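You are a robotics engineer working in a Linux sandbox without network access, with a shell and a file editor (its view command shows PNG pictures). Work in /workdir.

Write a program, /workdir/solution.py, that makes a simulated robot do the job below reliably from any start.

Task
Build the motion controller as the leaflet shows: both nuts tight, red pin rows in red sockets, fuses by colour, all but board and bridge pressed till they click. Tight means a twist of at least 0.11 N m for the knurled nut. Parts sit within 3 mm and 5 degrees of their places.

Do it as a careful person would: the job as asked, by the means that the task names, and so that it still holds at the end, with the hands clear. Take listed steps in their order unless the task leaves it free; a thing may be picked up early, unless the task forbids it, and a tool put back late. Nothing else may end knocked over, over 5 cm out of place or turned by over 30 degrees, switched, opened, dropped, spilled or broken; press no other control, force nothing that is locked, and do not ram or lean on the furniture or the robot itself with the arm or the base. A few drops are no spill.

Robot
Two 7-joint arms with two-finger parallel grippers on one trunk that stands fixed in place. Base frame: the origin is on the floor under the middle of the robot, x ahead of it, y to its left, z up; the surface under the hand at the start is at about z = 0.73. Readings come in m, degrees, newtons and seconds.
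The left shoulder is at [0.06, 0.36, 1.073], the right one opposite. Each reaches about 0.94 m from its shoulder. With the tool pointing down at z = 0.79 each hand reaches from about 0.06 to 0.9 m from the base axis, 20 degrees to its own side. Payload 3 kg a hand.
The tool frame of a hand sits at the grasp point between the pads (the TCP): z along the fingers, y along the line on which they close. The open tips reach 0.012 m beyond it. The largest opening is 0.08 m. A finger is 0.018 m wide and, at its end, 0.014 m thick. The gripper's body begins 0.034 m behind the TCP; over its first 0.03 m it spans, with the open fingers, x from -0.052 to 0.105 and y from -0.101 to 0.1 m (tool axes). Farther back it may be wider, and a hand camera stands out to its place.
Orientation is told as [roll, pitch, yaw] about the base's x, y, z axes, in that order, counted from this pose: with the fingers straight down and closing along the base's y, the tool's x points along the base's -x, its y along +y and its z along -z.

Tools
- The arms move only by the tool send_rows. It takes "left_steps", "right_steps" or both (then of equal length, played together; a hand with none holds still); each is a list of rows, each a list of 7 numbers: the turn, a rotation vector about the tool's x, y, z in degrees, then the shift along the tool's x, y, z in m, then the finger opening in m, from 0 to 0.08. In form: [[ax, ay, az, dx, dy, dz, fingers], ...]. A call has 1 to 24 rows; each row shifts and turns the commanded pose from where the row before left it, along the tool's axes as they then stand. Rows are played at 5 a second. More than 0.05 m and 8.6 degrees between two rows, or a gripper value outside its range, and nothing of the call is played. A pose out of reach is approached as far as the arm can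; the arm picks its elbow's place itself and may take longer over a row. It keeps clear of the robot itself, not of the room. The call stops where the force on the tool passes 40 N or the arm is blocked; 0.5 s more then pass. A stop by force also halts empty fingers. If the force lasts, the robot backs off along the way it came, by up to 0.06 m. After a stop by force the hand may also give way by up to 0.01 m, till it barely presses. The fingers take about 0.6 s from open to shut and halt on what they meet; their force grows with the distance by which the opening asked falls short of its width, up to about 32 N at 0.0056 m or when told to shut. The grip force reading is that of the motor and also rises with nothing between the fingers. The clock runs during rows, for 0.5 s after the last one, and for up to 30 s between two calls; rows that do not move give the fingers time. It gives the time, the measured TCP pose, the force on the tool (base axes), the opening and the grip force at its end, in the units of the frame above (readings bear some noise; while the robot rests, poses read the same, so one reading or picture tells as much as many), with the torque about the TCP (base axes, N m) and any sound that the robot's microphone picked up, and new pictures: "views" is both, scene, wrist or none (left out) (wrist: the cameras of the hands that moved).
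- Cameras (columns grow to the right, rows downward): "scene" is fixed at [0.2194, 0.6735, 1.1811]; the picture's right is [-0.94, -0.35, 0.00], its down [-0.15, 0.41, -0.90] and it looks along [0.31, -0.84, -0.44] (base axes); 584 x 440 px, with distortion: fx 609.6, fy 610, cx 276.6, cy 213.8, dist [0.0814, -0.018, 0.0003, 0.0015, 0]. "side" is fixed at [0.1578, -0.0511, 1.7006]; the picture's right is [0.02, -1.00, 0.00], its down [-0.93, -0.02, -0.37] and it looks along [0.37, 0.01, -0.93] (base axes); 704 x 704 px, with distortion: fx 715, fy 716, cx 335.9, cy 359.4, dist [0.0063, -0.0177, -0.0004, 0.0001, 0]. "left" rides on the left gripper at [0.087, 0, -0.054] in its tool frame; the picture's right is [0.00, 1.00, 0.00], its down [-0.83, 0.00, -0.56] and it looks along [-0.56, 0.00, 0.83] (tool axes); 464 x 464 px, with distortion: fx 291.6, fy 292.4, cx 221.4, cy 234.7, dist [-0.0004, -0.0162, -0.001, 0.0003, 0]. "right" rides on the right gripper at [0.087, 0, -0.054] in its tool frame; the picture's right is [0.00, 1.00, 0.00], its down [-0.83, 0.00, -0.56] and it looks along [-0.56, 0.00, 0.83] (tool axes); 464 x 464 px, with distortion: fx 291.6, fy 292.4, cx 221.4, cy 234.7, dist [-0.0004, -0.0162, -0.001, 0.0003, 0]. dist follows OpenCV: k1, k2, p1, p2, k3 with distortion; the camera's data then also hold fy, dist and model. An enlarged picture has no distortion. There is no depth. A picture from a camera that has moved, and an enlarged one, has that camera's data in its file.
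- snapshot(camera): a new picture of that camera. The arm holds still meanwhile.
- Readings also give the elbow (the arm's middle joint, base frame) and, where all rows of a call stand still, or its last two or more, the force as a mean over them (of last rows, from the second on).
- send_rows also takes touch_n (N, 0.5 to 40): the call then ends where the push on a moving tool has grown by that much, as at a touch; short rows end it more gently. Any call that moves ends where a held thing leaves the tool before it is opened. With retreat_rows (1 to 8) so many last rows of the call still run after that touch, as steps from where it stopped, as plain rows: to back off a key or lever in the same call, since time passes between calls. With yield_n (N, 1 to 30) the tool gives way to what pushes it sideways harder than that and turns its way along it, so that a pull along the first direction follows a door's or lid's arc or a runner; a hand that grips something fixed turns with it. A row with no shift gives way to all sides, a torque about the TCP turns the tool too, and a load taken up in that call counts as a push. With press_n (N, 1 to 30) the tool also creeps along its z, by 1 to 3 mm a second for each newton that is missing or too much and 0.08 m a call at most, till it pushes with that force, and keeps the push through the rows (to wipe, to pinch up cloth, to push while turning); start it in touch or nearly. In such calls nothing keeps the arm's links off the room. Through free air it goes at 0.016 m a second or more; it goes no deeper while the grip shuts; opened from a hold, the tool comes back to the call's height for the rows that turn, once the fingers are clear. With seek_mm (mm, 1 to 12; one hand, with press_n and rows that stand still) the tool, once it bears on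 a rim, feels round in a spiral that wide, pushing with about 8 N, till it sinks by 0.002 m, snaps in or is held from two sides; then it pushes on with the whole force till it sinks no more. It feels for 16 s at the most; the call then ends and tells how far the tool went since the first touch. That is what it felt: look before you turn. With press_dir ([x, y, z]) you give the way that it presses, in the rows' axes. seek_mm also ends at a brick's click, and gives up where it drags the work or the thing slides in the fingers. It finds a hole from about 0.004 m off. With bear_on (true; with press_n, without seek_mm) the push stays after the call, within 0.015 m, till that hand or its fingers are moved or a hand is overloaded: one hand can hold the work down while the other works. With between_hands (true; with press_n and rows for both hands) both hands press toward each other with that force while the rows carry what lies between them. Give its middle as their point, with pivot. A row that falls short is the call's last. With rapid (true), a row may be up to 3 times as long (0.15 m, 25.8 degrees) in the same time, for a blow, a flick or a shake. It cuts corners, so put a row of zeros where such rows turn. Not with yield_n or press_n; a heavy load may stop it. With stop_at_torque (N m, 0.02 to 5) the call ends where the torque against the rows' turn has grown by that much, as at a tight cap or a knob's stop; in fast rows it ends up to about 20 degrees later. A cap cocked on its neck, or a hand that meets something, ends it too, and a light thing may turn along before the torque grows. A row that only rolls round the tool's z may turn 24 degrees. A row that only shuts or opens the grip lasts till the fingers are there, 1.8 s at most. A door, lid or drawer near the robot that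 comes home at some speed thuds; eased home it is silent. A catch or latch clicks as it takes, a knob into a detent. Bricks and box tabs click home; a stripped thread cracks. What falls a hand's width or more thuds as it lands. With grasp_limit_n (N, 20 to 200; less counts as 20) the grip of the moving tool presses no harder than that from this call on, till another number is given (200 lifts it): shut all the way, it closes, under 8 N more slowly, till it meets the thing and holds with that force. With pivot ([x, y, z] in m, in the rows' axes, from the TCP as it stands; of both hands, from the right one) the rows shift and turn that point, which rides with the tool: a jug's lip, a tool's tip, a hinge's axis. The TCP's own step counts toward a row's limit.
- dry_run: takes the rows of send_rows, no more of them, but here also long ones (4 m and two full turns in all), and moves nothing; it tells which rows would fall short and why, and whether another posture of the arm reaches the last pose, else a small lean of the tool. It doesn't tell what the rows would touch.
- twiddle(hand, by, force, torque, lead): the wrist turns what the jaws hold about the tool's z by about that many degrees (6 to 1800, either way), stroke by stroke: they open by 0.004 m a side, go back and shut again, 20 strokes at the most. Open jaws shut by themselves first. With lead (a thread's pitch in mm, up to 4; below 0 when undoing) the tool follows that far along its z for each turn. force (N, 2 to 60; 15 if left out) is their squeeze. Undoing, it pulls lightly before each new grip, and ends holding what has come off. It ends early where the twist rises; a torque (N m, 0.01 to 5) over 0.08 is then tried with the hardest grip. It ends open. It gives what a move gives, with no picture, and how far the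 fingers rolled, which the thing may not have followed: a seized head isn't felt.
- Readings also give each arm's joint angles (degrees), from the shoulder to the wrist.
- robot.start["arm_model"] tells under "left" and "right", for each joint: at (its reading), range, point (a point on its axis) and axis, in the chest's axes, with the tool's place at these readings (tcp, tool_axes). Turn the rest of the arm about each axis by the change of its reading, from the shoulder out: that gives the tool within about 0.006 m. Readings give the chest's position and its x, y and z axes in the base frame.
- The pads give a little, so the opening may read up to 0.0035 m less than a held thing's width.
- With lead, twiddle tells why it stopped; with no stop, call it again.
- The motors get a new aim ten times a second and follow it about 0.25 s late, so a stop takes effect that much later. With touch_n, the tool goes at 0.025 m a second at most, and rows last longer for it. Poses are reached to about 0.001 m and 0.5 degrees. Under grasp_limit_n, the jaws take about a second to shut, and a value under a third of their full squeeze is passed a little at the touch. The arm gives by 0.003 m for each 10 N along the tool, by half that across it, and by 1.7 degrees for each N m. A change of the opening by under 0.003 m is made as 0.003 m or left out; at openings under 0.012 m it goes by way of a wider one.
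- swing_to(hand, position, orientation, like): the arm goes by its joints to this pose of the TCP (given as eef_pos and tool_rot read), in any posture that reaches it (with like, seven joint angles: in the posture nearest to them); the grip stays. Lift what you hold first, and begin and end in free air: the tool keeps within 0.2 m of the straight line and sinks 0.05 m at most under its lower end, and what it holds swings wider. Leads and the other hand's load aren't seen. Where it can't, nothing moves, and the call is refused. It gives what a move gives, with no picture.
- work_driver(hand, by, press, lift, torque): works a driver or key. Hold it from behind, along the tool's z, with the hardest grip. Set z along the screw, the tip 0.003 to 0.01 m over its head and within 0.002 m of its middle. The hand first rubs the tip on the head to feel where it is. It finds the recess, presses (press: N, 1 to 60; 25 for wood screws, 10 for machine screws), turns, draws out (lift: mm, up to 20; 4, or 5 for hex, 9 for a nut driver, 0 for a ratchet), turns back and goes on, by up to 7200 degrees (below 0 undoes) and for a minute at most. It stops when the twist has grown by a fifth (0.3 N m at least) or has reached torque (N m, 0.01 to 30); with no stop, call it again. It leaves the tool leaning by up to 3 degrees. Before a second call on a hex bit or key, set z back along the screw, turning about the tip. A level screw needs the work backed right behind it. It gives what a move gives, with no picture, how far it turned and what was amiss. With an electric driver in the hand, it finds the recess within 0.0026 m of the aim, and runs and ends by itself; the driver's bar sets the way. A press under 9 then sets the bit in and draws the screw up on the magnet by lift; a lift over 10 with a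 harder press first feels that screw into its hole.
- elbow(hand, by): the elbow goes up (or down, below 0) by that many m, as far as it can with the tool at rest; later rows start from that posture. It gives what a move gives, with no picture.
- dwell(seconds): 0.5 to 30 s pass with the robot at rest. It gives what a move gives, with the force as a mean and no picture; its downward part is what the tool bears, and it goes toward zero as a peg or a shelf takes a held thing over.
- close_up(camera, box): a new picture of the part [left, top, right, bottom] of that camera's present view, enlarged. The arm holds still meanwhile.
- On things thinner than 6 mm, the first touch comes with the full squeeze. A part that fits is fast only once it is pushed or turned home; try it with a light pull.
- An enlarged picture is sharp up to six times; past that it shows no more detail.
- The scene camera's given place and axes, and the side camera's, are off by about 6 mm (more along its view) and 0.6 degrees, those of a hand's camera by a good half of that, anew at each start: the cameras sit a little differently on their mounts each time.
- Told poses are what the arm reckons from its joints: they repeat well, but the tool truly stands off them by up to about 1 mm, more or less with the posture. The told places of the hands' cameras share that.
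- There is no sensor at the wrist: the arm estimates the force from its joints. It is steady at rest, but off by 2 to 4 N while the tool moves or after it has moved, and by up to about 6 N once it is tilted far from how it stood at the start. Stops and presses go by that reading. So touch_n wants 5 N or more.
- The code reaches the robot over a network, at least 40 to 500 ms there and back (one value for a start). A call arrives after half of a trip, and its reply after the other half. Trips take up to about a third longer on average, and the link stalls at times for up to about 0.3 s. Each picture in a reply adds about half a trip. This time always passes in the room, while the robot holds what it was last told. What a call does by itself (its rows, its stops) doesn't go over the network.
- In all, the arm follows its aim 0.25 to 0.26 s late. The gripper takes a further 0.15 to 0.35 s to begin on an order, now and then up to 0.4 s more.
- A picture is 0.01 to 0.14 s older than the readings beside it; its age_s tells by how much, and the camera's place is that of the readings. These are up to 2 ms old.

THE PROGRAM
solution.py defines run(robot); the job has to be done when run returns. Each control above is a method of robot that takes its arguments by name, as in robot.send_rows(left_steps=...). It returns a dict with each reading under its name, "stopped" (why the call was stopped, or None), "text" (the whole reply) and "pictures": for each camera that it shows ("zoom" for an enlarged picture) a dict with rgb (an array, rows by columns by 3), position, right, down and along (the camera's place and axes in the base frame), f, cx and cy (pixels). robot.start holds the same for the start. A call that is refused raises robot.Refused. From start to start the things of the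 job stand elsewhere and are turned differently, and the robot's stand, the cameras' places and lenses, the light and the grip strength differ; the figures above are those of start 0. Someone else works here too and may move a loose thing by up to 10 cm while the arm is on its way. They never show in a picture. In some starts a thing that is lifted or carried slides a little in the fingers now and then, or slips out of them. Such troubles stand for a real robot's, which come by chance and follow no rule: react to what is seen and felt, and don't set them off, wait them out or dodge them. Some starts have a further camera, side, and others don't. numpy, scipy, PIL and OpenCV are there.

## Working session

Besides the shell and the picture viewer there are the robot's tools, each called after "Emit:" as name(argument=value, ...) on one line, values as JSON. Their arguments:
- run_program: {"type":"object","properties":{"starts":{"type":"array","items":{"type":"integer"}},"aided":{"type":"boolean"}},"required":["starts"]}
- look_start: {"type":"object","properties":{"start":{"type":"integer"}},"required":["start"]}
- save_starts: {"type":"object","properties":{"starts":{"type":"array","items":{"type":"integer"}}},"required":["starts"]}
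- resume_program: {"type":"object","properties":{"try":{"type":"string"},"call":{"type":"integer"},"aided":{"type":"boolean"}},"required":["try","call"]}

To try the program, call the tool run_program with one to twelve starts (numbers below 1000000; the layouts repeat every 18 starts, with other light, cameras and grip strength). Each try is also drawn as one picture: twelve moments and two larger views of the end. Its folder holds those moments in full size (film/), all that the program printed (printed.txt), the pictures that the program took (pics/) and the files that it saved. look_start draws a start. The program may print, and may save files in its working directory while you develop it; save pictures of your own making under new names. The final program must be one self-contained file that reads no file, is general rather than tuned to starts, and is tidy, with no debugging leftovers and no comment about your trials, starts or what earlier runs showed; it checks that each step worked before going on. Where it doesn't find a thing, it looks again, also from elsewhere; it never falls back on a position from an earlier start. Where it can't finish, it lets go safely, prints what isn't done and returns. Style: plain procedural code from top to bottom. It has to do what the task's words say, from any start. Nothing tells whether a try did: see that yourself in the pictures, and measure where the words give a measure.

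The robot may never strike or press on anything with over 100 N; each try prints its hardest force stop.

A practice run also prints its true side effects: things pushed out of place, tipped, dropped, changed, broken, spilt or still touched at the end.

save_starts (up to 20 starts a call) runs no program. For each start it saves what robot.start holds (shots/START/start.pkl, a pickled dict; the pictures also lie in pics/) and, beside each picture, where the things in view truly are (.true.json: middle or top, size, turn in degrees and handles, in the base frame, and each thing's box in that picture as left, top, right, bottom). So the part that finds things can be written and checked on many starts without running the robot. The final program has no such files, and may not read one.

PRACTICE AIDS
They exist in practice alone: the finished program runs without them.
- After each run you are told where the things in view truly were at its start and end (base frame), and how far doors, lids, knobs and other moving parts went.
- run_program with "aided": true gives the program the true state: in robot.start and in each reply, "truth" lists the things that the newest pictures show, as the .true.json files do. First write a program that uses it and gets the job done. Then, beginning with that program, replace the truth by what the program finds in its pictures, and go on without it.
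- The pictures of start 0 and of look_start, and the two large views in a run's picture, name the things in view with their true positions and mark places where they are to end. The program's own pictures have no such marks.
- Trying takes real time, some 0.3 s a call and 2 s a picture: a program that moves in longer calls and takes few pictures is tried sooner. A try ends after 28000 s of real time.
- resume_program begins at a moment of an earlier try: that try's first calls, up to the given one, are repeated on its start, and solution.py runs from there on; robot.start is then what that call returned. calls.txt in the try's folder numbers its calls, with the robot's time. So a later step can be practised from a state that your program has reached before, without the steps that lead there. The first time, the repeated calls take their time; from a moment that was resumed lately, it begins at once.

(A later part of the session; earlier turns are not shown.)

```bash
cd /workdir; cat src/f_look.py src/g_survey.py
```

```text
# ---------------------------------------------------------------------------------------------
# The hand cameras
# ---------------------------------------------------------------------------------------------

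MOUNT = pose((0.087, 0, -0.054), np.c_[(0, 1, 0), unit(np.array([-0.8269, 0, -0.5623])),
                                       unit(np.array([-0.5623, 0, 0.8269]))])


def camera_pose(shot):
    left, _, right = np.linalg.svd(np.c_[shot["right"], shot["down"], shot["along"]])
    return pose(shot["position"], left @ right)


def whole_view(hand, tool=None):
    """What the hand's camera covers, without a picture."""
    arm = arms[hand]
    return dict(arm["lens"], pose=(arm["at"] if tool is None else tool) @ arm["mount"])


def take_picture(hand, box):
    arm = arms[hand]
    reply = state["robot"].close_up(camera=hand, box=[int(side) for side in box])
    state["heard"] += str(reply.get("heard", ""))
    shot = reply["pictures"]["zoom"]
    arm["at"] = camera_pose(shot) @ inverse(MOUNT)
    arm["bias"] = inverse(told_pose(hand)) @ arm["at"]
    return develop(shot, arm["at"] @ arm["mount"], arm["gains"])


def look_at(hand, points, margin=0.005):
    """An enlarged picture that holds the points, as far as the camera sees them."""
    view = whole_view(hand)
    full = view["size"]
    depth = np.maximum(moved(inverse(view["pose"]), points)[:, 2:], 0.03)
    pixels = np.clip(project(view, points), 0, full)
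    low = np.maximum(pixels - margin * view["f"] / depth, 0).min(0)
    high = np.minimum(pixels + margin * view["f"] / depth, full).max(0)
    size = int(np.clip((high - low).max(), full / 6, full))
    corner = np.clip((low + high - size) / 2, 0, full - size).astype(int)
    return take_picture(hand, (*corner, *(corner + size)))


def outline(kind, place):
    model = MODELS[kind]
    return moved(place, np.where(SIGNS < 0, model["low"].min(0), model["high"].max(0)))


def fingers_seen(hand):
    return finger_pair(float(reading(hand, "finger_gap"))), arms[hand]["at"]


def calibrate(hand):
    """Finds how the camera really sits on the hand, from where it sees the open fingers."""
    arm = arms[hand]
    fingers = fingers_seen(hand)[0]
    picture = dict(take_picture(hand, (0, 0, arm["lens"]["size"], arm["lens"]["size"])), pose=MOUNT)
    way = unit(MOUNT[:3, 3])
    guesses = best_matches(picture, fingers, [pose(way * depth * MM) for depth in range(-9, 10, 3)], 0.009,
                           normal=way, detail=200)
    slack = (6, 6, 6, 0.3, 0.3, 0.3)
    place, share = max((fit_pose([picture], fingers, guess, slack, windows=(8, 6, 4, 3, 2, 1.5))
                        for _, _, guess in guesses), key=lambda fit: fit[1])
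    if share < 0.45:
        return False
    arm["mount"] = inverse(place) @ MOUNT
    pads = [moved(arm["at"], np.where(SIGNS < 0, fingers["low"][piece], fingers["high"][piece])) for piece in (0, 3)]
    pictures = [dict(look_at(hand, pad, 0.008), pose=MOUNT) for pad in pads]
    place, share = fit_pose(pictures, fingers, place, slack, windows=(5, 4, 3, 2, 1.5))
    arm["mount"] = inverse(place) @ MOUNT
    return True


def begin(robot):
    cv2.setNumThreads(1)
    state.update(robot=robot, reply=robot.start, table=0.73, room=TABLE, heard="", tried=[], undone=[])
    things.clear()
    for hand, arm in arms.items():
        shot = robot.start["pictures"][hand]
        arm.update(at=told_pose(hand), bias=np.eye(4), opening=WIDEST, thing=None, held=None, mount=MOUNT,
                   gains=wood_gains(shot["rgb"]),
                   lens=dict(f=shot["f"], centre=np.array([shot["cx"], shot["cy"]]), size=len(shot["rgb"])))


def viewpoint(eye, yaw, pitch):
    """The pose of the tool that has its camera at this place."""
    place = hand_pose((0, 0, 0), yaw, pitch)
    return pose(np.array(eye) - moved(place, MOUNT[:3, 3])) @ place


# ---------------------------------------------------------------------------------------------
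# Finding the things on the table
# ---------------------------------------------------------------------------------------------

def resting(kind, point, lying):
    """The pose of a part that is turned like this and rests on the table with its middle over the point."""
    model = MODELS[kind]
    middle = moved(lying, middle_of(model))
    lowest = moved(lying, model["corners"])[:, 2].min()
    return shift(point[0] - middle[0], point[1] - middle[1], state["table"] - lowest) @ lying


def rest_poses(kind, point, lying):
    repeat = SYMMETRY.get(kind, 360) if abs(lying[2, 2]) > 0.99 else 360
    return [resting(kind, point, turn("z", yaw) @ lying) for yaw in range(0, repeat, 6 if kind in LARGE else 15)]


def centre_of(kind, place):
    return moved(place, middle_of(MODELS[kind]))


def size_of(kind):
    return np.linalg.norm(MODELS[kind]["high"].max(0) - MODELS[kind]["low"].min(0))


def cover(pictures, points, margin):
    """Takes what the points enclose, with a margin, out of the search in these pictures."""
    for picture in pictures:
        depth = moved(inverse(picture["pose"]), points)[:, 2]
        if depth.min() > 0.01:
            hull = cv2.convexHull(np.int32(np.clip(project(picture, points), -9999, 9999)))
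            cv2.fillConvexPoly(picture["open"], hull, 0)
            cv2.polylines(picture["open"], [hull], True, 0, 1 + int(2 * margin * picture["f"] / depth.mean()))


def values_at(picture, plane, points):
    """The plane's values where the picture shows the points, and 0 elsewhere."""
    u, v = np.moveaxis(np.rint(project(picture, points)).astype(int), -1, 0)
    shown = (np.minimum(u, v) >= 0) & (np.maximum(u, v) < len(plane))
    return plane[v * shown, u * shown] * shown


def shown_share(picture, kind, place):
    return values_at(picture, picture["open"], outline(kind, place)).mean()


def table_shows(pictures, colour, xs, ys):
    """Where on a grid in the table's plane any of the pictures has this colour."""
    points = np.stack(np.meshgrid(xs, ys, [state["table"]], indexing="ij"), -1)[:, :, 0]
    return np.max([values_at(picture, picture["shares"][COLOURS.index(colour)] * picture["open"], points)
                   for picture in pictures], 0) > 127


def find_wall(pictures):
    """The wall beside the table's right edge, as a lump."""
    xs, ys = np.arange(0.42, 0.8, 0.02), np.arange(-0.9, -0.3, 0.002)
    edge = ys[ndimage.minimum_filter1d(table_shows(pictures, "wood", xs, ys), 9, origin=-4).argmax(1)]
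    first, second = np.triu_indices(len(xs), 5)
    slope = np.median((edge[first] - edge[second]) / (xs[first] - xs[second]))
    foot = shift(0, np.median(edge - slope * xs)) @ turn("z", np.degrees(np.arctan(slope)))
    return placed(foot, lump((-500, -300, 0), (1500, -6, 2000)))


def find_leaflets(pictures):
    """What stands at the back of the table, as a row of lumps that lean like the leaflets."""
    xs, ys = np.arange(0.56, 1.1, 0.002), np.arange(-0.7, 0.7, 0.01)
    wood = table_shows(pictures, "wood", xs, ys).T
    begins = (table_shows(pictures, "grey", xs, ys).T & ~ndimage.maximum_filter1d(wood, 3, origin=-1)
              & (ndimage.uniform_filter1d(np.float32(wood), 41, origin=-20) < 0.3))
    feet = ndimage.median_filter(np.where(begins.any(1), xs[begins.argmax(1)], xs[-1]), 9)
    feet = ndimage.grey_opening(feet, 11)
    return np.vstack([placed(shift(x, y, state["table"]) @ turn("y", 25.9), lump((0, -10, 0), (120, 10, 310), 3))
                      for x, y in zip(feet, ys)])


def patches(kind, pictures):
    """The middles of the patches that have the colour and about the size of this kind of thing."""
    found, size = [], size_of(kind)
    height = np.ptp(moved(LYING.get(kind, np.eye(4)), MODELS[kind]["corners"])[:, 2])
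    for picture in pictures:
        whole = np.array([(0, 0), (picture["size"],) * 2])
        mask = np.uint8(evidence(picture, COLOURS.index(KINDS[kind][1]), *whole) > 0.1)
        mask = cv2.morphologyEx(mask, cv2.MORPH_CLOSE, np.ones((5, 5), np.uint8))
        _, _, boxes, middles = cv2.connectedComponentsWithStats(mask)
        for box, middle in zip(boxes[1:], middles[1:]):
            point = on_level(picture, middle, state["table"] + 0.65 * height)
            scale = moved(inverse(picture["pose"]), point)[2] / picture["f"]
            share = np.sqrt(box[4]) * scale / size
            if share > 0.1 and box[2:4].max() * scale < 2.5 * size:
                found.append((-abs(share - 0.5), point))
    found = [point for _, point in sorted(found, key=lambda patch: -patch[0])]
    return [point for index, point in enumerate(found)
            if all(np.linalg.norm(point - earlier) > size / 4 for earlier in found[:index])]


def judge(kind, place, pictures, rim):
    """How well all the pictures that look there bear out a part at this pose."""
    size = size_of(kind)
    scores = [(shown_share(picture, kind, place), picture) for picture in pictures]
    scores = [(shown ** 2 * picture["f"], best_matches(picture, MODELS[kind], [place], 0.004 + size / 30, rim=rim))
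              for shown, picture in scores if shown > (0.2 if size > 0.1 else 0.7)]
    scores = np.array([(weight, matches[0][1]) for weight, matches in scores] + [(30, 0)])
    return np.average(scores[:, 1], weights=scores[:, 0])


def search(kind, pictures, ways):
    """Where the pictures show things of this kind that lie in one of these ways: (score, pose), best first."""
    found, size, model = [], size_of(kind), MODELS[kind]
    vivid = KINDS[kind][1] not in ("grey", "black")
    rim = 0 if vivid else min(size / 9, 0.006)
    for point in patches(kind, pictures)[:8 if size > 0.2 else 30]:
        poses = [place for lying in ways for place in rest_poses(kind, point, lying)]
        picture = max(pictures, key=lambda view: shown_share(view, kind, poses[0]) ** 3 * view["f"]
                      - 100 * np.linalg.norm(view["pose"][:3, 3] - point))
        for _, _, place in best_matches(picture, model, poses, size / 2, detail=90 if size > 0.1 else 36, rim=rim)[:1]:
            place, edges = fit_pose([picture], model, place, (size * 50, size * 50, 0.3, 0.3, 0.3, 5))
            colours = judge(kind, place, pictures, rim)
            found.append((np.sqrt(max(colours, 0) * max(edges - 0.25, 0.3 * vivid)), place))
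    found.sort(key=lambda match: -match[0])
    centres = np.array([centre_of(kind, place) for _, place in found])
    return [match for index, match in enumerate(found)
            if (np.linalg.norm((centres[:index] - centres[index])[:, :2], axis=1) > 0.015).all()]


def overview(hand):
    """The camera's whole picture and two enlarged ones, with the robot itself left out of the search."""
    size = arms[hand]["lens"]["size"]
    part = int(0.58 * size)
    pictures = [take_picture(hand, box) for box in ((0, 0, size, size), (0, 0, part, part), (size - part, 0, size, part))]
    pictures[0]["open"][int(0.96 * size):] = 0
    fingers = placed(arms[hand]["at"], finger_lumps(float(reading(hand, "finger_gap"))))
    for lumps in np.split(fingers, 2) + list(present_arm(OTHER[hand])[:, None]):
        cover(pictures, corners_of(lumps), 0.002)
    return pictures


def tour(offset):
    """Pictures of the whole table; the offset gives other points of view."""
    pictures = []
    for hand, columns in (("right", (-0.36, -0.10)), ("left", (0.18,))):
        park(OTHER[hand])
        rows = [(0.39, 20), (0.55, 0)]
        for y in columns:
            for x, pitch in rows:
                swing(hand, viewpoint((x + offset[0], y + offset[1], 1.13), 0, pitch))
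                if arms[hand]["mount"] is MOUNT:
                    calibrate(hand)
                pictures += overview(hand)
            rows.reverse()
    return pictures


def cover_room(pictures):
    """Leaves the floor, the wall and the leaflets out of the search."""
    for picture in pictures:
        points = on_level(picture, np.indices(picture["open"].shape).T, state["table"])
        wall = state["wall"][0]
        beyond = ((points - wall[:3]) @ wall[3:12].reshape(3, 3))[..., 1] < wall[13] + 0.006
        picture["open"][beyond | (points[..., 0] < 0.2)] = 0
    for one in state["leaflets"]:
        cover(pictures, corners_of(one[None]), 0.003)


def cover_things(pictures, *skipped):
    for thing in things:
        if all(thing is not one for one in skipped):
            cover(pictures, moved(thing["pose"], MODELS[thing["kind"]]["corners"]), 0.003)


def all_of(kind):
    return [thing for thing in things if thing["kind"] == kind]


def take_stock(pictures, kinds):
    """Adds the things of these kinds that are not yet known."""
    for kind in kinds:
        missing = KINDS[kind][0] - len(all_of(kind))
        for score, place in search(kind, pictures, [LYING.get(kind, np.eye(4))])[:missing] if missing else ():
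            if score > 0.22:
                things.append(dict(kind=kind, pose=place, seated=False, lost=False))
                cover(pictures, moved(place, MODELS[kind]["corners"]), 0.003)


def survey():
    """Finds the wall, the leaflets and all the parts; looks again from elsewhere while any are missing."""
    for hand in HANDS:
        if arms[hand]["at"][2, 3] < 1.03:
            slide(hand, raised(arms[hand]["at"], 1.04 - arms[hand]["at"][2, 3]))
    for offset in ((0, 0), (0.03, 0.07), (-0.02, -0.05)):
        pictures = tour(offset)
        state.update(wall=find_wall(pictures), leaflets=np.zeros((0, 16)))
        cover_room(pictures)
        cover_things(pictures)
        take_stock(pictures, ("board", "power supply"))
        state["leaflets"] = find_leaflets(pictures)
        state["room"] = np.vstack([TABLE, state["wall"], state["leaflets"]])
        cover_room(pictures)
        take_stock(pictures, KINDS)
        missing = [kind for kind, (count, _) in KINDS.items() if len(all_of(kind)) < count]
        if not missing:
            state["front"] = corners_of(obstacles()[len(state["room"]):])[:, 0].min()
            return
    raise Trouble("not found: " + ", ".join(missing))
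```

```bash
cd /workdir; cat src/h_plan.py
```

```text
# ---------------------------------------------------------------------------------------------
# Grips, and plans that take a part from where it lies to its seat
# ---------------------------------------------------------------------------------------------

# Grips from above in which a part can be seated: closing axis, width, middle, height of the fingertips.
TOP_GRIPS = {"board": [("y", 15.9, 2.5, -3, 12.5), ("x", 18.9, 2.5, -3, 12.5)], "nut": [("y", 17.8, 0, 0, 6.5)],
             "driver": [("y", 14.85, 0, 0, 8)], "block": [("y", 13, 0, 0, 7)], "post": [("y", 14.4, 0, 0, 30)],
             "radio": [("x", 23.4, 0, 0, 1.5), ("y", 12.9, 0, 0, 5.6)], "bridge": [("y", 48.2, 0, 0, 1.2), ("x", 47.1, 0, 0, 7.8)],
             "fan": [("y", 40, 0, 0, 8)], **dict.fromkeys(FUSES, [("y", 5.5, 0, 0, 7.5)])}
# Boxes by whose opposite faces a part can be held in other ways: corners and closing axes.
HOLDS = {"driver": [((-7.85, -10.2, 0), (7.85, 10.2, 5.1), "xy"), ((-4.8, -7.4, 6.5), (4.8, 7.4, 17.5), "xy"),
                    ((-6.4, -1, -6), (6.4, 1, 17.5), "z")],
         "block": [((-8.5, -6.5, 0), (8.5, 6.5, 15), "xy"), ((-6.8, -3.3, -8), (6.8, 3.3, 15), "z")],
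         "radio": [((-11.7, -7.65, 0), (11.7, 7.65, 5.1), "xy")],
         "post": [((-2, -7.2, 0), (2, 7.2, 49), "y")], "fan": [((-20, -20, 0), (20, 20, 20), "xyz")],
         "nut": [((-2, -8.9, 4), (2, 8.9, 14), "y"), ((-2, -6.4, 0), (2, 6.4, 4), "y"),
                 ((-4.5, -4.5, 0), (4.5, 4.5, 14), "z")], "board": [], "bridge": [],
         **dict.fromkeys(FUSES, [((-9.2, -2.3, 0), (9.2, 2.3, 11), "xy"), ((-7, -0.8, -6.5), (7, 0.8, 13), "z")])}
ACROSS = {"x": turn("z", 90) @ FINGERS_DOWN, "y": FINGERS_DOWN, "z": turn("x", 90) @ FINGERS_DOWN}
HALF_TURN = turn("z", 180)
PICK_PLAY, SEAT_PLAY, NARROWEST = 8 * MM, 4 * MM, 12.5 * MM
BACK, NEAR, LIFT, RAKE = 0.05, 0.02, 0.04, 0.06
# A nut is turned in strokes of so many steps, of so many degrees, to either side.
ROLLS, ROLL = 2, 24
MEETING_POINTS = np.array([(-0.02, 0.0, 0.9), (0.02, 0.1, 0.9), (0.02, -0.08, 0.94)])


def opened(grip, play):
    return max(grip["width"] + play, NARROWEST)


def top_grips(kind):
    """The grips in which a part can be seated. A grip's pose is that of the tool in the part's frame."""
    grips = []
    for rank, (axis, width, x, y, tip) in enumerate(TOP_GRIPS[kind]):
        for lean in (0,) if kind == "nut" else (0, 15, -15, 30, -30):
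            height = tip + 6 * np.cos(np.radians(lean)) + 7.5 * abs(np.sin(np.radians(lean)))
            place = pose(np.array([x, y, height]) * MM) @ ACROSS[axis] @ turn("y", lean) @ shift(z=-6 * MM)
            grips += [dict(pose=place @ side, width=width * MM, cost=0.3 * rank + abs(lean) / 10)
                      for side in (np.eye(4), HALF_TURN)[:1 if kind in SYMMETRY else 2]]
    return grips


def alike(kind, grip):
    """The grips that can't be told from this one once the part is in the hand."""
    return [dict(grip, pose=twin @ grip["pose"]) for twin in twins(kind)]


def side_grips(kind, place, around, top=np.inf):
    """Any grips for a part at this pose, with the fingertips on it no higher than top."""
    grips = []
    model = MODELS[kind]
    own = BULK[kind] if kind in ("nut", "post") else np.vstack(
        [lump(low / MM, high / MM) for low, high in zip(model["low"], model["high"])])
    near = around[clearance(around[:, None], placed(place, BULK[kind]), 0.06) < 0.06]
    offsets = np.array([(x, 0, z) for x in np.arange(-22, 22.1, 1) for z in np.arange(-22, 22.1, 1)]) * MM
    for (low, high, axes), twin in itertools.product(HOLDS[kind], twins(kind)[:1 + (len(twins(kind)) - 1) // 2]):
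        low, high = np.array(low) * MM, np.array(high) * MM
        for axis, lean in itertools.product(axes, range(0, 360, 15)):
            frame = twin @ pose((low + high) / 2) @ ACROSS[axis] @ turn("y", lean)
            across, along = (place @ frame)[2, 1:3]
            if along > -0.55 or abs(across) > 0.45:
                continue
            sizes = np.where(np.arange(3) == "xyz".index(axis), 0, high - low)
            width = (high - low).sum() - sizes.sum()
            grid = np.stack(np.meshgrid(*[np.linspace(-0.45, 0.45, 8 if size else 1) * size for size in sizes]), -1)
            face = moved(inverse(frame) @ twin, grid.reshape(-1, 3) + (low + high) / 2) - offsets[:, None]
            touched = within(face[..., 0], -8 * MM, 8 * MM, MM) * within(face[..., 2], -6 * MM, 11 * MM, MM)
            area = touched.mean(1) * sizes[sizes > 0].prod() / MM ** 2
            cost = 25 / (area + 0.1) + np.linalg.norm(offsets - (0, 0, -4 * MM), axis=1) / 0.04 + 2 * (1 + along)
            cost += 2 * (axis == "z")
            poses = np.tile(frame, (len(offsets), 1, 1))
            poses[:, :3, 3] = moved(frame, offsets)
            tips = corners_of(finger_lumps(width)[::3])
            fitting = (area > 10) & ((poses[:, :3, 3] + (tips @ frame[:3, :3].T).max(0))[:, 2] < top)
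            fitting &= (place @ poses)[:, 2, 3] + (tips @ (place @ frame)[2, :3]).min() > state["table"] + 0.5 * MM
            order = np.nonzero(fitting)[0][np.argsort(cost[fitting])][:400]
            for poses_now, fingers, others in ((place @ poses, max(width + PICK_PLAY, NARROWEST), near),
                                               (poses, width + 1.2 * MM, own)):
                if len(order):
                    order = order[clearance(placed(poses_now[order], finger_lumps(fingers)), others, MM) > 0][:40]
            grips += [dict(pose=poses[best] @ side, width=width, cost=cost[best])
                      for best in order[:1] for side in (np.eye(4), HALF_TURN)]
    return grips


def surroundings(*skipped):
    """The obstacles, with a margin round all but the table and what lies flat on it."""
    around = obstacles(*skipped)
    around[corners_of(around)[:, 2].reshape(-1, 8).max(1) > state["table"] + 4 * MM, 15] += 1.5 * MM
    around[0] = lump((0, -2000, 0), (2000, 2000, state["table"] / MM))
    return around


def line_of_sight(eye, point):
    way = point - eye
    axes = Rotation.align_vectors([way], [(0, 0, 1)])[0].as_matrix()
    return placed(pose(eye, axes), lump((0, 0, 20), (0, 0, np.linalg.norm(way) / MM - 8), 1))


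def access(hand, tool, opening, around, ends):
    """How the arm can have its tool at this pose and go from there to each end: (cost, posture at the first end)."""
    paths = [[tool @ from_vector(share * to_vector(inverse(tool) @ end)) for share in (0.1, 0.25, 0.5, 0.75, 1)]
             for end in ends]
    lumps = placed(np.array(sum(paths, [tool])), tool_lumps(opening))
    if clearance(lumps, around, MM).min() <= 0:
        return None
    tightness = 1 - clearance(lumps, around[1:], 5 * MM).min() / (5 * MM)
    for angles, cost in list(zip(*good_postures(hand, tool, around)))[:3]:
        postures = [follow(hand, follow(hand, angles, path[2]), path[4]) for path in paths]
        if all(one is not None for one in postures) and arm_room(hand, np.array(postures), around).min() > 0:
            return max(cost, *strain(np.array(postures))) + tightness, postures[0]
    return None


def way_to_pick(hand, kind, place, grip, around):
    """The cheapest way to take the part in a grip like this one; grips that have failed there cost more."""
    ways, room = [], np.vstack([around, PARKED_ARM[OTHER[hand]]])
    for one in alike(kind, grip) if grip.get("alike") else [grip]:
        tool = place @ one["pose"]
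        rise = max(headroom(tool, tool_lumps(one["width"], kind, inverse(one["pose"])), around), LIFT)
        back, near, up = tool @ shift(z=rise / tool[2, 2]), tool @ shift(z=-NEAR), raised(tool, rise)
        routes = ((back, up), (back, raised(back, 0.01)), (raised(near, up[2, 3] - near[2, 3]), up))
        for start, out in routes[:1 if kind in LARGE or tool[2, 2] < -0.99 else 3]:
            found = access(hand, tool, opened(one, PICK_PLAY), room, [start, out] + [near] * (start is not back))
            if found:
                sight = line_of_sight(moved(tool @ shift(z=-BACK), MOUNT[:3, 3]), centre_of(kind, place))
                doubts = int(clearance(sight, around[1:], MM) <= 0)
                doubts += sum(side == hand and is_near(tool, tried, 0.01, 20) for side, tried in state["tried"])
                ways.append(dict(hand=hand, grip=one, start=start, out=out, angles=found[1],
                                 cost=found[0] + one["cost"] + 3 * doubts))
                break
    return min(ways, key=lambda way: way["cost"], default=None)


def can_turn(hand, seat, tool, opening, around):
    """Whether the fingers stand in front of the nut and behind it, where there is room, and can roll both ways."""
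    tool = raised(tool, 0.01)
    return (abs(tool[:3, 1] @ seat[:3, 1]) > 0.99
            and access(hand, tool, opening, around, [tool @ turn("z", ROLLS * ROLL * way) for way in (-1, 1)]))


def way_to_seat(hand, kind, seat, grip, around):
    """The cheapest way to seat a part that is held in this grip, with the turn that it is to have there."""
    ways, room = [], np.vstack([around, PARKED_ARM[OTHER[hand]]])
    for twin in twins(kind):
        tool = seat @ twin @ grip["pose"]
        start = raised(tool, max(headroom(tool, tool_lumps(grip["width"], kind, inverse(grip["pose"])), around), LIFT))
        found = access(hand, tool, opened(grip, SEAT_PLAY), room, [start])
        if found and (kind != "nut" or can_turn(hand, seat, tool, opened(grip, SEAT_PLAY), room)):
            ways.append(dict(hand=hand, grip=grip, start=start, angles=found[1], cost=found[0], twin=twin))
    return min(ways, key=lambda way: way["cost"], default=None)


def ways_to_seat(thing, seat):
    around = surroundings(thing)
    ways = [way_to_seat(hand, thing["kind"], seat, grip, around) for hand in HANDS for grip in top_grips(thing["kind"])]
    return sorted(filter(None, ways), key=lambda way: way["cost"] + way["grip"]["cost"])


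def direct_plan(kind, place, endings, around):
    """One hand picks the part and seats it."""
    plans = []
    for ending in endings if place[2, 2] > 0.7 else ():
        if plans and ending["cost"] + ending["grip"]["cost"] > min(plan["cost"] for plan in plans):
            break
        pick = way_to_pick(ending["hand"], kind, place, dict(ending["grip"], alike=True), around)
        if pick:
            plans.append(dict(pick=pick, ending=ending, cost=pick["cost"] + ending["cost"]))
    return min(plans, key=lambda plan: plan["cost"], default=None)


def hands_clear(given, taken):
    """The least gap between two hands that hold a part in these grips, or come to them and leave them."""
    gaps = []
    for one, two in ((given, taken), (taken, given)):
        way = np.array([one["pose"] @ shift(z=-back) for back in (0, 0.01, 0.025, BACK)])
        moving, still = placed(way, hand_lumps(opened(one, PICK_PLAY))), placed(two["pose"], hand_lumps(two["width"]))
        gaps += [clearance(moving[:, :6], still[:6], 0.02).min() + 2 * MM, clearance(moving[:, 6:], still, 0.02).min()]
    return min(gaps)


def middle_x():
    """How far ahead the hands like to work: within easy reach, but well over the table."""
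    return max(0.44, state["front"] + 0.1)


def find_meeting(giver, given, taken, around):
    """A pose of the part in the air at which both hands can hold it, with their postures."""
    taker = OTHER[giver]
    ways = given["pose"][:3, 2], taken["pose"][:3, 2]
    up = unit(-ways[0] - ways[1]) if ways[0] @ ways[1] > -0.9999 else given["pose"][:3, 0]
    towards = unit(ways[1] - ways[0]) * (1 if giver == "left" else -1)
    upright = pose(rotation=np.array([np.cross(towards, up), towards, up]))
    meetings = []
    for yaw, roll, pitch in sorted(itertools.product((0, 30, -30, 60, -60), (0, 20, -20), (0, -25, 25)),
                                   key=lambda turns: np.abs(turns).sum()):
        for point in MEETING_POINTS + (middle_x(), 0, 0):
            place = pose(point) @ turn("z", yaw) @ turn("x", roll) @ turn("y", pitch) @ upright
            tools = place @ given["pose"], place @ taken["pose"]
            first = access(giver, tools[0], WIDEST / 2, around, [tools[0], tools[0] @ shift(z=-BACK)])
            if not first:
                continue
            both = np.vstack([around, arm_lumps(giver, first[1], np.zeros((0, 16)))])
            second = access(taker, tools[1], WIDEST / 2, both, [tools[1] @ shift(z=-BACK)])
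            if second:
                over = clearance(placed(pose((*point[:2], 0)), lump((0, 0, 740), (0, 0, 850))), around[1:], 0.06)
                meetings.append(dict(place=place, angles={giver: first[1], taker: second[1]},
                                     cost=first[0] + second[0] + 1 - max(over, 0) / 0.06))
        if len(meetings) >= 12:
            break
    return min(meetings, key=lambda meeting: meeting["cost"], default=None)


def passing_plan(kind, place, endings, around):
    """One hand picks the part and passes it to the other, which seats it."""
    grips = side_grips(kind, place, around, (TOP_GRIPS[kind][0][4] - 1.4) * MM)
    picks = [way_to_pick(hand, kind, place, grip, around) for grip in grips
             for hand in {OTHER[ending["hand"]] for ending in endings}]
    pairs = [(pick["cost"] + ending["cost"] + ending["grip"]["cost"], pick, ending, taken)
             for pick in filter(None, picks) for ending in endings if ending["hand"] != pick["hand"]
             for taken in alike(kind, ending["grip"])]
    plans = []
    for cost, pick, ending, taken in sorted(pairs, key=lambda pair: pair[0]):
        if plans and (len(plans) > 3 or cost + 2 > min(plan["cost"] for plan in plans)):
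            break
        gap = hands_clear(pick["grip"], taken)
        meeting = gap > 3 * MM and find_meeting(pick["hand"], pick["grip"], taken, around)
        if meeting:
            plans.append(dict(pick=pick, ending=ending, taken=taken, meeting=meeting, cost=cost + meeting["cost"]))
    return min(plans, key=lambda plan: plan["cost"], default=None)


def best_plan(kind, place, endings, around):
    return (direct_plan(kind, place, endings, around)
            or (passing_plan(kind, place, endings, around) if place[2, 2] < 0.9 else None))


def ways_to_lift(kind, place, around):
    """The ways in which either hand can take the part at all, the best first."""
    grips = [dict(grip, alike=True) for grip in top_grips(kind)] if place[2, 2] > 0.9 else []
    picks = [way_to_pick(hand, kind, place, grip, around) for grip in grips for hand in HANDS]
    if not any(picks):
        picks = [way_to_pick(hand, kind, place, grip, around) for grip in side_grips(kind, place, around) for hand in HANDS]
    return sorted(filter(None, picks), key=lambda pick: pick["cost"])


def free_spots(thing):
    """Points on the table, among the other things, where there is room for this one; the best first."""
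    points = np.array([(x, y, state["table"] + 0.02) for x in np.arange(state["front"] + 0.03, 0.72, 0.02)
                       for y in np.arange(-0.3, 0.24, 0.02)])
    probes = np.tile(lump((0, 0, -15), (0, 0, 40)), (len(points), 1, 1))
    probes[:, 0, :3] += points
    room = clearance(probes, obstacles(thing)[1:], 0.2) - min(size_of(thing["kind"]) / 2, 0.045)
    cost = np.linalg.norm(points[:, :2] - (middle_x(), 0), axis=1)
    cost += 4 * np.maximum(0.035 + size_of(thing["kind"]) - room, 0)
    spots = []
    for point in points[room > 0.012][np.argsort(cost[room > 0.012])]:
        if all(np.linalg.norm(point - spot) > 0.035 for spot in spots):
            spots.append(point)
    return spots


def release_pose(kind, lying, grip):
    """How a held part is let go to rest like this, with the tool not too flat; and how far it then sinks."""
    tilt = Rotation.align_vectors([(0, 0, -1)], [(lying @ grip["pose"])[:3, 2]])[0].as_rotvec()
    excess = max(np.linalg.norm(tilt) - np.radians(50), 0)
    release = resting(kind, (0, 0), from_vector(np.r_[0, 0, 0, unit(tilt) * excess]) @ lying)
    tips = corners_of(placed(release @ grip["pose"], finger_lumps(opened(grip, PICK_PLAY))))[:, 2].min()
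    release = raised(release, max(state["table"] + 0.3 * MM - tips, 0))
    return release, centre_of(kind, release)[2] - centre_of(kind, resting(kind, (0, 0), lying))[2] + excess * 0.01


def ways_to_lay(thing, picks, lying, most=0.016):
    """Plans in which the part is taken in one of these ways and laid like this at a free spot, the best first."""
    kind, around = thing["kind"], surroundings(thing)
    drops = [(pick, *release_pose(kind, lying, pick["grip"])) for pick in picks]
    drops = sorted(((pick["cost"] + fall / (2 * MM), pick, release) for pick, release, fall in drops if fall < most),
                   key=lambda drop: drop[0])
    plans = []
    for point in free_spots(thing)[:15] if drops else ():
        for yaw in range(0, 360, 45):
            there = shift(*point[:2]) @ turn("z", yaw)
            spot = there @ resting(kind, (0, 0), lying)
            if clearance(placed(spot, BULK[kind]), around[1:]) < 8 * MM:
                continue
            ways = [(cost, pick, way_to_pick(pick["hand"], kind, there @ release, dict(pick["grip"], alike=False), around),
                     there @ release) for cost, pick, release in drops[:4]]
            ways = [dict(pick=pick, drop=drop, release=release, spot=spot, cost=cost + drop["cost"])
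                    for cost, pick, drop, release in ways if drop]
            plans += sorted(ways, key=lambda way: way["cost"])[:1]
        if len(plans) >= 12:
            break
    return sorted(plans, key=lambda plan: plan["cost"])


def ways_to_rest(kind, place):
    """The turns in which the part can rest, those nearest to this pose first."""
    ways = []
    for lying in sorted((way @ twin for way in WAYS_TO_LIE[kind] for twin in twins(kind)),
                        key=lambda way: -way[2, :3] @ place[2, :3]):
        if all(lying[2, :3] @ way[2, :3] < 0.8 for way in ways):
            ways.append(lying)
    return ways


def moving_plan(thing, picks, endings, later):
    """One hand puts the part down at a spot from which there is a plan for it among the later obstacles."""
    for lying in ways_to_rest(thing["kind"], thing["pose"]):
        good = []
        for plan in ways_to_lay(thing, picks, lying):
            onward = best_plan(thing["kind"], plan["spot"], endings, later)
            if onward:
                good.append(dict(plan, cost=plan["cost"] + onward["cost"]))
            if len(good) >= 3:
                break
        if good:
            return min(good, key=lambda plan: plan["cost"])
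    return None


def seat_of(step):
    return all_of("power supply")[0]["pose"] @ STEPS[step][1]


def last_step(kind):
    return max(step for step, (one, _) in enumerate(STEPS) if one == kind)


def loose_parts():
    return [thing for thing in things if thing["kind"] in TOP_GRIPS and not thing["seated"]]


def foreseen(thing, *skipped):
    """The obstacles as they will be when the last part of this kind has its turn."""
    step = last_step(thing["kind"])
    gone = [other for other in things if other["kind"] in TOP_GRIPS and last_step(other["kind"]) < step]
    seated = [padded(placed(seat_of(earlier), BULK[STEPS[earlier][0]]), 1.5 * MM) for earlier in range(step)]
    return np.vstack([surroundings(thing, *gone, *skipped), *seated])


def neighbours(thing):
    """The loose parts that may keep the hands from this one, the likeliest first."""
    lumps = placed(thing["pose"], BULK[thing["kind"]])
    gaps = [(clearance(lumps, placed(other["pose"], BULK[other["kind"]]), 0.12), other)
            for other in loose_parts() if other is not thing]
    return [other for gap, other in sorted(gaps, key=lambda pair: pair[0] - 0.07 * (pair[1]["kind"] == "post"))
            if gap < 0.12][:4]


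def way_to_push(thing, heading, around):
    """How the shut fingers can come down behind a part and draw it over the table, in this direction."""
    own, way = placed(thing["pose"], BULK[thing["kind"]]), heading[:3, 0]
    centre = centre_of(thing["kind"], thing["pose"])
    choices = itertools.product((0.8 * MM, 3.2 * MM), (0, 180, 90, 270), (0, 15, 30, 45), HANDS)
    for height, spin, lean, hand in sorted(choices, key=lambda one: one[0] / MM + one[1] % 180 / 45 + one[2] / 15):
        tool = pose(centre) @ heading @ turn("y", lean) @ hand_pose((0, 0, 0), spin)
        tool = raised(tool, state["table"] + height - corners_of(placed(tool, finger_lumps(0)))[:, 2].min())
        behind = np.array([pose(-way * gap * MM) @ tool for gap in range(60)])
        tool = behind[np.argmax(clearance(placed(behind, finger_lumps(0)), own) > 2.5 * MM)]
        rise = max(headroom(tool, tool_lumps(0), np.vstack([around, own])), LIFT)
        start, end = tool @ shift(z=rise / tool[2, 2]), pose(way * RAKE) @ tool
        found = access(hand, tool, 0, np.vstack([around, PARKED_ARM[OTHER[hand]]]), [start, end, raised(end, rise)])
        if found and clearance(placed(np.array([tool, start]), tool_lumps(0)), own).min() > 0:
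            return dict(hand=hand, start=start, angles=found[1], tool=tool, way=way)
    return None


def raking_plan(thing):
    """A way to draw a part that the fingers can't grip where it lies to a place where they can."""
    kind, around = thing["kind"], surroundings(thing)
    headings = [turn("z", angle) for angle in range(0, 360, 15)]
    paths = [[pose(heading[:3, 0] * RAKE * share) @ raised(thing["pose"], 3 * MM) for share in (0.25, 0.5, 0.75, 1)]
             for heading in headings]
    room = clearance(placed(np.array(paths), BULK[kind]), around[1:], 0.1)
    for index in np.argsort(-room.sum(1)) if kind not in LARGE else ():
        plan = room[index].min() > 2 * MM and way_to_push(thing, headings[index], around)
        if plan and ways_to_lift(kind, raised(paths[index][-1], -3 * MM), around):
            return plan
    return None
```

```bash
cd /workdir; cat src/i_measure.py
```

```text
# ---------------------------------------------------------------------------------------------
# Measuring parts from near by
# ---------------------------------------------------------------------------------------------

# Scores above which a part is surely measured, and above which it is taken to be where it is expected.
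SURE, LIKELY = 0.42, 0.3


def joined():
    """The power supply and all that is seated on it."""
    return [thing for thing in things if thing["seated"] or thing["kind"] == "power supply"]


def scene_round(thing, hand):
    """What may hide the thing or lie behind it: the fingers and the things near it."""
    centre = centre_of(thing["kind"], thing["pose"])
    own = joined() if thing["kind"] == "controller" else [thing]
    near = [other for other in things if all(other is not one for one in own) and not other["lost"]
            and np.linalg.norm(centre_of(other["kind"], other["pose"]) - centre)
            < 0.04 + (size_of(other["kind"]) + size_of(thing["kind"])) / 2]
    hands = [one for one in HANDS if one == hand or np.linalg.norm(arms[one]["at"][:3, 3] - centre) < 0.1]
    return [fingers_seen(one) for one in hands] + [(MODELS[other["kind"]], other["pose"]) for other in near]


def spun(kind, place, rotation):
    """The pose after a turn, given in the base frame, about the part's middle."""
    centre = centre_of(kind, place)
    return pose(centre) @ rotation @ pose(-centre) @ place


def nearest_twin(kind, place, expected):
    return min((place @ twin for twin in twins(kind)), key=lambda one: apart(one, expected)[1])


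def identify(pictures, thing, hand, candidates, radius, slack, axes=None, normal=(0, 0, 1), tries=2, windows=()):
    """The pose, at or near the first or another candidate, that fits the pictures best: (pose, score, merit)."""
    model, others = MODELS[thing["kind"]], scene_round(thing, hand)
    detail = 130 if thing["kind"] in LARGE else 50
    matches = best_matches(pictures[-1], model, candidates, radius, others, normal, detail)[:tries] if radius else []
    fits = []
    for guess in candidates[:1] + [match[2] for match in matches]:
        place, edges = fit_pose(pictures, model, guess, slack, others, axes, windows=(*windows, 8, 6, 4, 2.5, 1.5))
        colours = best_matches(pictures[-1], model, [place], 0, others, normal, detail)[0][1]
        fits.append((place, edges * np.clip(0.75 + colours, 0.4, 1), edges + colours / 2))
    return max(fits, key=lambda fit: fit[2])


def measure_loose(hand, thing, earlier=()):
    """The pose of a part that rests on the table, and the pictures; None if it isn't where it was."""
    kind, place = thing["kind"], thing["pose"]
    reach = 0.003 if earlier else 0.012
    pictures = [*earlier, look_at(hand, outline(kind, place), reach + 0.003)]
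    round_part = SYMMETRY.get(kind) == 15 and abs(place[2, 2]) > 0.9
    turns = (0,) if earlier or round_part else (0, 2, -2, 4, -4, 6, -6, 8, -8) if kind in LARGE else range(0, 360, 10)
    candidates = [spun(kind, place, turn("z", angle)) for angle in turns]
    if kind not in (*SYMMETRY, *LARGE):
        candidates += [candidate @ HALF_TURN for candidate in candidates]
    place, score, _ = identify(pictures, thing, hand, candidates, reach, (3, 3, 0.5, 0.6, 0.6, 6))
    return (place if score > LIKELY else None), pictures


def stand_over(point, height, yaw):
    """Takes a free hand to where its camera looks down at the point, leaning if it has to; gives the hand."""
    height = max(height, ceiling(obstacles()) + 0.04 - point[2])
    room = padded(airspace(), 5 * MM)
    turns = itertools.product((0, 40, -40, 80, -80, 120, -120), (0, -15, -30, -45), (0, -15, -30))
    for spin, roll, pitch in sorted(turns, key=lambda angles: np.abs(angles) @ (1, 2, 2)):
        tool = pose(point) @ turn("x", roll) @ turn("y", pitch) @ hand_pose((0, 0, height), yaw + spin)
        tool = tool @ shift(z=min(headroom(tool, tool_lumps(WIDEST), obstacles()) / tool[2, 2], 0))
        for hand in HANDS if point[1] < 0.05 else HANDS[::-1]:
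            found = not arms[hand]["thing"] and access(hand, tool, WIDEST, np.vstack([room, PARKED_ARM[OTHER[hand]]]), [tool])
            if found:
                park(OTHER[hand])
                swing(hand, tool, found[1], WIDEST)
                return hand
    raise Trouble("no hand can look at that place")


def explained(picture, thing):
    """The picture with all that the other things account for counted as background, like the table."""
    cells = np.indices((picture["size"] // 2,) * 2).T
    scene = [(MODELS[other["kind"]], other["pose"]) for other in things if other is not thing and not other["lost"]]
    met = np.maximum(cast(picture, cells.reshape(-1, 2) * 2 + 0.5, scene)[3], 0).reshape(cells.shape[:2])
    met = cv2.resize(np.uint8(met), picture["open"].shape, interpolation=cv2.INTER_NEAREST)
    shares = dict(zip(COLOURS, picture["shares"]))
    # The blue fuse is much bluer than the board.
    shares["navy"] = shares["navy"] * (picture["smooth"][..., 2] - picture["smooth"][..., 0] < 4000)
    shares["any"] = np.maximum(shares["grey"], shares["black"])
    margin = np.ones((1 + 2 * int(1 + MM * picture["f"] / (picture["pose"][2, 3] - state["table"])),) * 2, np.uint8)
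    background = np.max([cv2.dilate(np.uint8(met == index), margin) * shares[COLOURS[index]] for index in np.unique(met)], 0)
    return dict(picture, shares=np.concatenate([background[None], picture["shares"][1:]]))


def strays(kind, pictures, low, high, step):
    """Points between two corners at which two pictures show this kind's colour, the likeliest first."""
    points = np.stack(np.meshgrid(*map(np.arange, low, high, [step] * 3), indexing="ij"), -1)
    colour = COLOURS.index(KINDS[kind][1])
    votes = [values_at(picture, evidence(picture, colour, *np.array([(0, 0), picture["open"].shape])), points)
             for picture in pictures]
    score = ndimage.gaussian_filter(np.maximum(np.sort(votes, 0)[-2], 0), size_of(kind) / 7 / step, mode="constant")
    peaks = (score == ndimage.maximum_filter(score, int(size_of(kind) / step))) & (score > 0.08)
    return list(points[peaks][np.argsort(-score[peaks])])


def attitudes(kind):
    """Turns, evenly spread, in which a part may come to lie on other things."""
    tilts, step = ((0, 12), 8) if kind in LARGE else (np.arange(0, 181, 22.5), 24)
    return [turn("z", yaw) @ turn("y", tilt) @ turn("z", spin - yaw) for tilt in tilts
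            for yaw in np.linspace(0, 360, 1 + int(15 * np.sin(np.radians(tilt))), endpoint=False)
            for spin in range(0, SYMMETRY.get(kind, 360), step)]


def crossing(kind, pictures, places):
    """The pose at which a part is seen in each picture as it is at that picture's own pose for it."""
    centres = [centre_of(kind, place) for place in places]
    ways = [unit(centre - picture["pose"][:3, 3]) for centre, picture in zip(centres, pictures)]
    planes = [np.eye(3) - np.outer(way, way) for way in ways]
    point = np.linalg.solve(sum(planes), sum(plane @ centre for plane, centre in zip(planes, centres)))
    return pose(point - centres[0]) @ places[0]


def match_freely(kind, pictures, centre):
    """The poses near the centre, in any attitude, whose colours fit the pictures best."""
    model, size = MODELS[kind], size_of(kind)
    candidates = [pose(centre) @ attitude @ pose(-middle_of(model)) for attitude in attitudes(kind)]
    for radius, angle in ((size / 4, 12), (size / 12, 8), (size / 16, 5), (size / 16, 3), (size / 16, 0)):
        views = [match_colours(picture, model, candidates, radius, normal=picture["pose"][:3, 2], detail=44)
                 for picture in pictures]
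        best = []
        for matches in sorted(zip(*views), key=lambda matches: -sum(match[0] for match in matches)):
            if len(best) < 10 and all(apart(nearest_twin(kind, matches[0][2], one), one)[1] > 20 for one in best):
                best.append(crossing(kind, pictures, [match[2] for match in matches]))
        angle /= 2 if kind in LARGE else 1
        candidates = best + [spun(kind, place, turn(axis, way * angle)) for place in best for axis in "xyz" for way in (-1, 1)]
    return best


def measure_anew(thing, guess):
    """Looks from two sides at a part that may lie in any way near this pose; says whether it is there."""
    kind, centre = thing["kind"], centre_of(thing["kind"], guess)
    pictures = []
    for yaw in (-35, 35):
        hand = stand_over(centre, 0.2 if kind in LARGE else 0.07, yaw)
        pictures.append(explained(look_at(hand, outline(kind, guess), 0.006 + size_of(kind) / 4), thing))
    groups = [[guess]] + [rest_poses(kind, centre, lying) for lying in WAYS_TO_LIE[kind]]
    if kind in FUSES:
        held = [rack["pose"] @ seat for rack in all_of("rack") for seat in RACK_SEATS]
        groups += [[place] for place in held if np.linalg.norm(place[:3, 3] - centre) < 0.025]
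    before, thing["pose"] = thing["pose"], guess
    fits = [identify(pictures, thing, hand, group, 0.012, (3, 3, 3, 8, 8, 8)) for group in groups]
    if max(fit[1] for fit in fits) < 0.6:
        reach = 0.01 + size_of(kind) / 2
        for point in strays(kind, pictures, centre - reach, centre + reach, reach / 15)[:1]:
            fits += [identify(pictures, thing, hand, [place], 0, (3, 3, 3, 8, 8, 8), windows=(20, 14, 10))
                     for place in match_freely(kind, pictures, point)]
    place, score, _ = max(fits, key=lambda fit: fit[2] + 0.04 * (fit[0][2, :3] @ guess[2, :3]))
    thing["pose"] = place if score > SURE else before
    return score > SURE


def find_again(thing):
    """Looks for a part that isn't as it was: where it should be, round about, and all over the table."""
    kind, centre = thing["kind"], centre_of(thing["kind"], thing["pose"])
    thing["lost"] = True
    for offset in (None, (0, 0), (0.03, 0.07)):
        pictures = tour(offset) if offset else [
            picture for yaw in (-40, 40) for picture in overview(stand_over(centre - (0.05, 0, 0), 0.24, yaw))]
        cover_room(pictures)
        whole = controller()
        place, score, _ = identify(pictures[::3], whole, None, [whole["pose"]], 0.025, (3, 3, 0.5, 0.2, 0.2, 2))
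        if score > SURE and not is_near(place, whole["pose"], 0.003, 1):
            move_controller(place)
        points = strays(kind, [explained(picture, thing) for picture in pictures[::3]],
                        (state["front"] - 0.05, -0.6, state["table"]), (0.95, 0.4, state["table"] + 0.12), 0.004)
        cover_things(pictures, thing)
        guesses = [place for score, place in search(kind, pictures, WAYS_TO_LIE[kind])[:3] if score > 0.2]
        guesses[1:1] = [pose(point - centre) @ thing["pose"] for point in points[:2]]
        for guess in guesses + ([] if offset else [thing["pose"]]):
            if measure_anew(thing, guess):
                thing["lost"] = False
                return
    raise Trouble(f"the {kind} can't be found")


def measure_held(hand, across=None):
    """Finds how the part sits in the fingers; says whether it is there.

    A picture from the side, whose pose is given in the tool's frame, makes this more exact.
    """
    arm = arms[hand]
    thing = arm["thing"]
    picture = look_at(hand, outline(thing["kind"], arm["at"] @ arm["held"]), 0.008)
    tool, axes = arm["at"], arm["at"][:3, :3]
    thing["pose"] = tool @ arm["held"]
    angles = (0, 3, -3) if thing["kind"] in LARGE else (0, 7, -7, 15, -15) + (25, -25, 35, -35, 50, -50) * bool(across)
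    candidates = [spun(thing["kind"], thing["pose"], pose(rotation=axes) @ turn("y", angle) @ pose(rotation=axes.T))
                  for angle in angles]
    if across:
        pictures = [picture, dict(across, pose=tool @ across["pose"])]
        fit = identify(pictures, thing, hand, candidates, 0.01, (3, 0.3, 3, 1, 8, 1), axes, axes[:, 1])
    else:
        kept = identify([picture], thing, hand, candidates, 0, (0.3, 0.3, 0.7, 1, 1, 1), axes)
        slid = identify([picture], thing, hand, candidates, 0.007, (0.5, 0.3, 3, 1, 4, 1), axes, axes[:, 0])
        # A fuse that is held by its faces is seen edge on, which tells little.
        doubt = 0.3 if arm["width"] < 6 * MM else 0.1
        fit = slid if slid[2] > kept[2] + doubt or kept[1] <= LIKELY else kept
    found = fit[1] > (SURE if across else LIKELY)
    if found:
        thing["pose"], arm["held"] = fit[0], inverse(tool) @ fit[0]
    return found


def look_across(hand):
    """The other hand's camera measures the held part from the side, against the fingers that hold it."""
    other, arm = OTHER[hand], arms[hand]
    thing = arm["thing"]
    views = [turn("z", side) @ shift(z=0.012) @ turn("x", 100) @ turn("z", roll) @ shift(z=-0.17) @ inverse(MOUNT)
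             for side in (0, 180) for roll in range(0, 360, 30)]
    views = [view for view in views if clearance(placed(view, hand_lumps(WIDEST)), hand_lumps(0.04)) > 0.025]
    for view in sorted(views, key=lambda view: -view[2, 2]):
        meeting = find_meeting(hand, dict(pose=np.eye(4)), dict(pose=view @ shift(z=BACK)), surroundings())
        if meeting:
            break
    else:
        raise Trouble("the hands can't meet")
    swing(hand, meeting["place"], meeting["angles"][hand])
    swing(other, meeting["place"] @ view, meeting["angles"][other])
    tool = arm["at"]
    picture = look_at(other, np.vstack([outline(thing["kind"], tool @ arm["held"]), moved(tool, [(0, 0, -0.012)])]), 0.009)
    side = np.sign(moved(inverse(tool), picture["pose"][:3, 3])[1])
    back = shift(y=side * (float(reading(hand, "finger_gap")) / 2 + 14.9 * MM))
    fits = [fit_pose([picture], FINGER_BACK, tool @ back @ shift(x * MM, 0, z * MM), (2, 8, 2, 0.3, 0.3, 0.3),
                     axes=tool[:3, :3], windows=(10, 6, 4, 2.5, 1.5)) for x in range(-6, 7, 2) for z in range(-6, 7, 2)]
    seen, share = max(fits, key=lambda fit: fit[1])
    found = share > SURE and measure_held(hand, dict(picture, pose=back @ inverse(seen) @ picture["pose"]))
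    park(other)
    if not found:
        check_held(hand)


def controller():
    """What has been built so far, as one thing."""
    supply, parts = all_of("power supply")[0], [thing for thing in things if thing["seated"]]
    pieces = SHAPES["power supply"][:-len(VENTS) if parts else None]
    pieces += [(colour, moved(inverse(supply["pose"]) @ thing["pose"], points * MM) / MM) for thing in parts
               for colour, points in SHAPES[thing["kind"]] if points[:, 2].max() > 0]
    if len(pieces) != len(MODELS.get("controller", dict(colour=()))["colour"]):
        MODELS["controller"] = make_model(pieces)
    return dict(kind="controller", pose=supply["pose"])


def move_controller(place):
    change = place @ inverse(all_of("power supply")[0]["pose"])
    for thing in joined():
        thing["pose"] = change @ thing["pose"]


def find_controller():
    """Finds the power supply, with what is on it, and which way round it stands: where it was, or round about."""
    for reach, height, spread in ((0.02, 0.17, 6), (0.11, 0.28, 30), (0.11, 0.24, 90)):
        whole, pictures = controller(), []
        for aside in (0.05, -0.05):
            hand = stand_over(whole["pose"][:3, 3] + (-0.03, aside, 0), height, 0)
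            pictures.append(look_at(hand, outline("controller", whole["pose"]), reach))
            candidates = [whole["pose"]] + [spun("controller", whole["pose"], turn("z", half + angle))
                                            for half in (0, 180) for angle in np.arange(-spread, spread + 1, 2)]
            place, score, _ = identify(pictures, whole, hand, candidates, reach, (3, 3, 1, 0.3, 0.3, 2), tries=4)
            if score > SURE:
                whole["pose"], reach, spread = place, 0.02, 2
        if score > SURE:
            return move_controller(place)
    raise Trouble("the power supply can't be found")


def measure_controller(hand, seat, reach):
    """Measures the controller again, with a closer look at a seat; says whether it is where it was."""
    whole = controller()
    pictures = [look_at(hand, outline("controller", whole["pose"]))]
    if reach < 0.002 and not (arms[hand]["thing"] and arms[hand]["thing"]["kind"] in LARGE):
        pictures.append(look_at(hand, moved(seat, SIGNS * (0.028, 0.028, 0.005))))
    place, score, _ = identify(pictures[::-1], whole, hand, [whole["pose"]], reach, (2, 2, 1, 0.2, 0.2, 0.7))
    if score > SURE:
        move_controller(place)
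    return score > SURE
```

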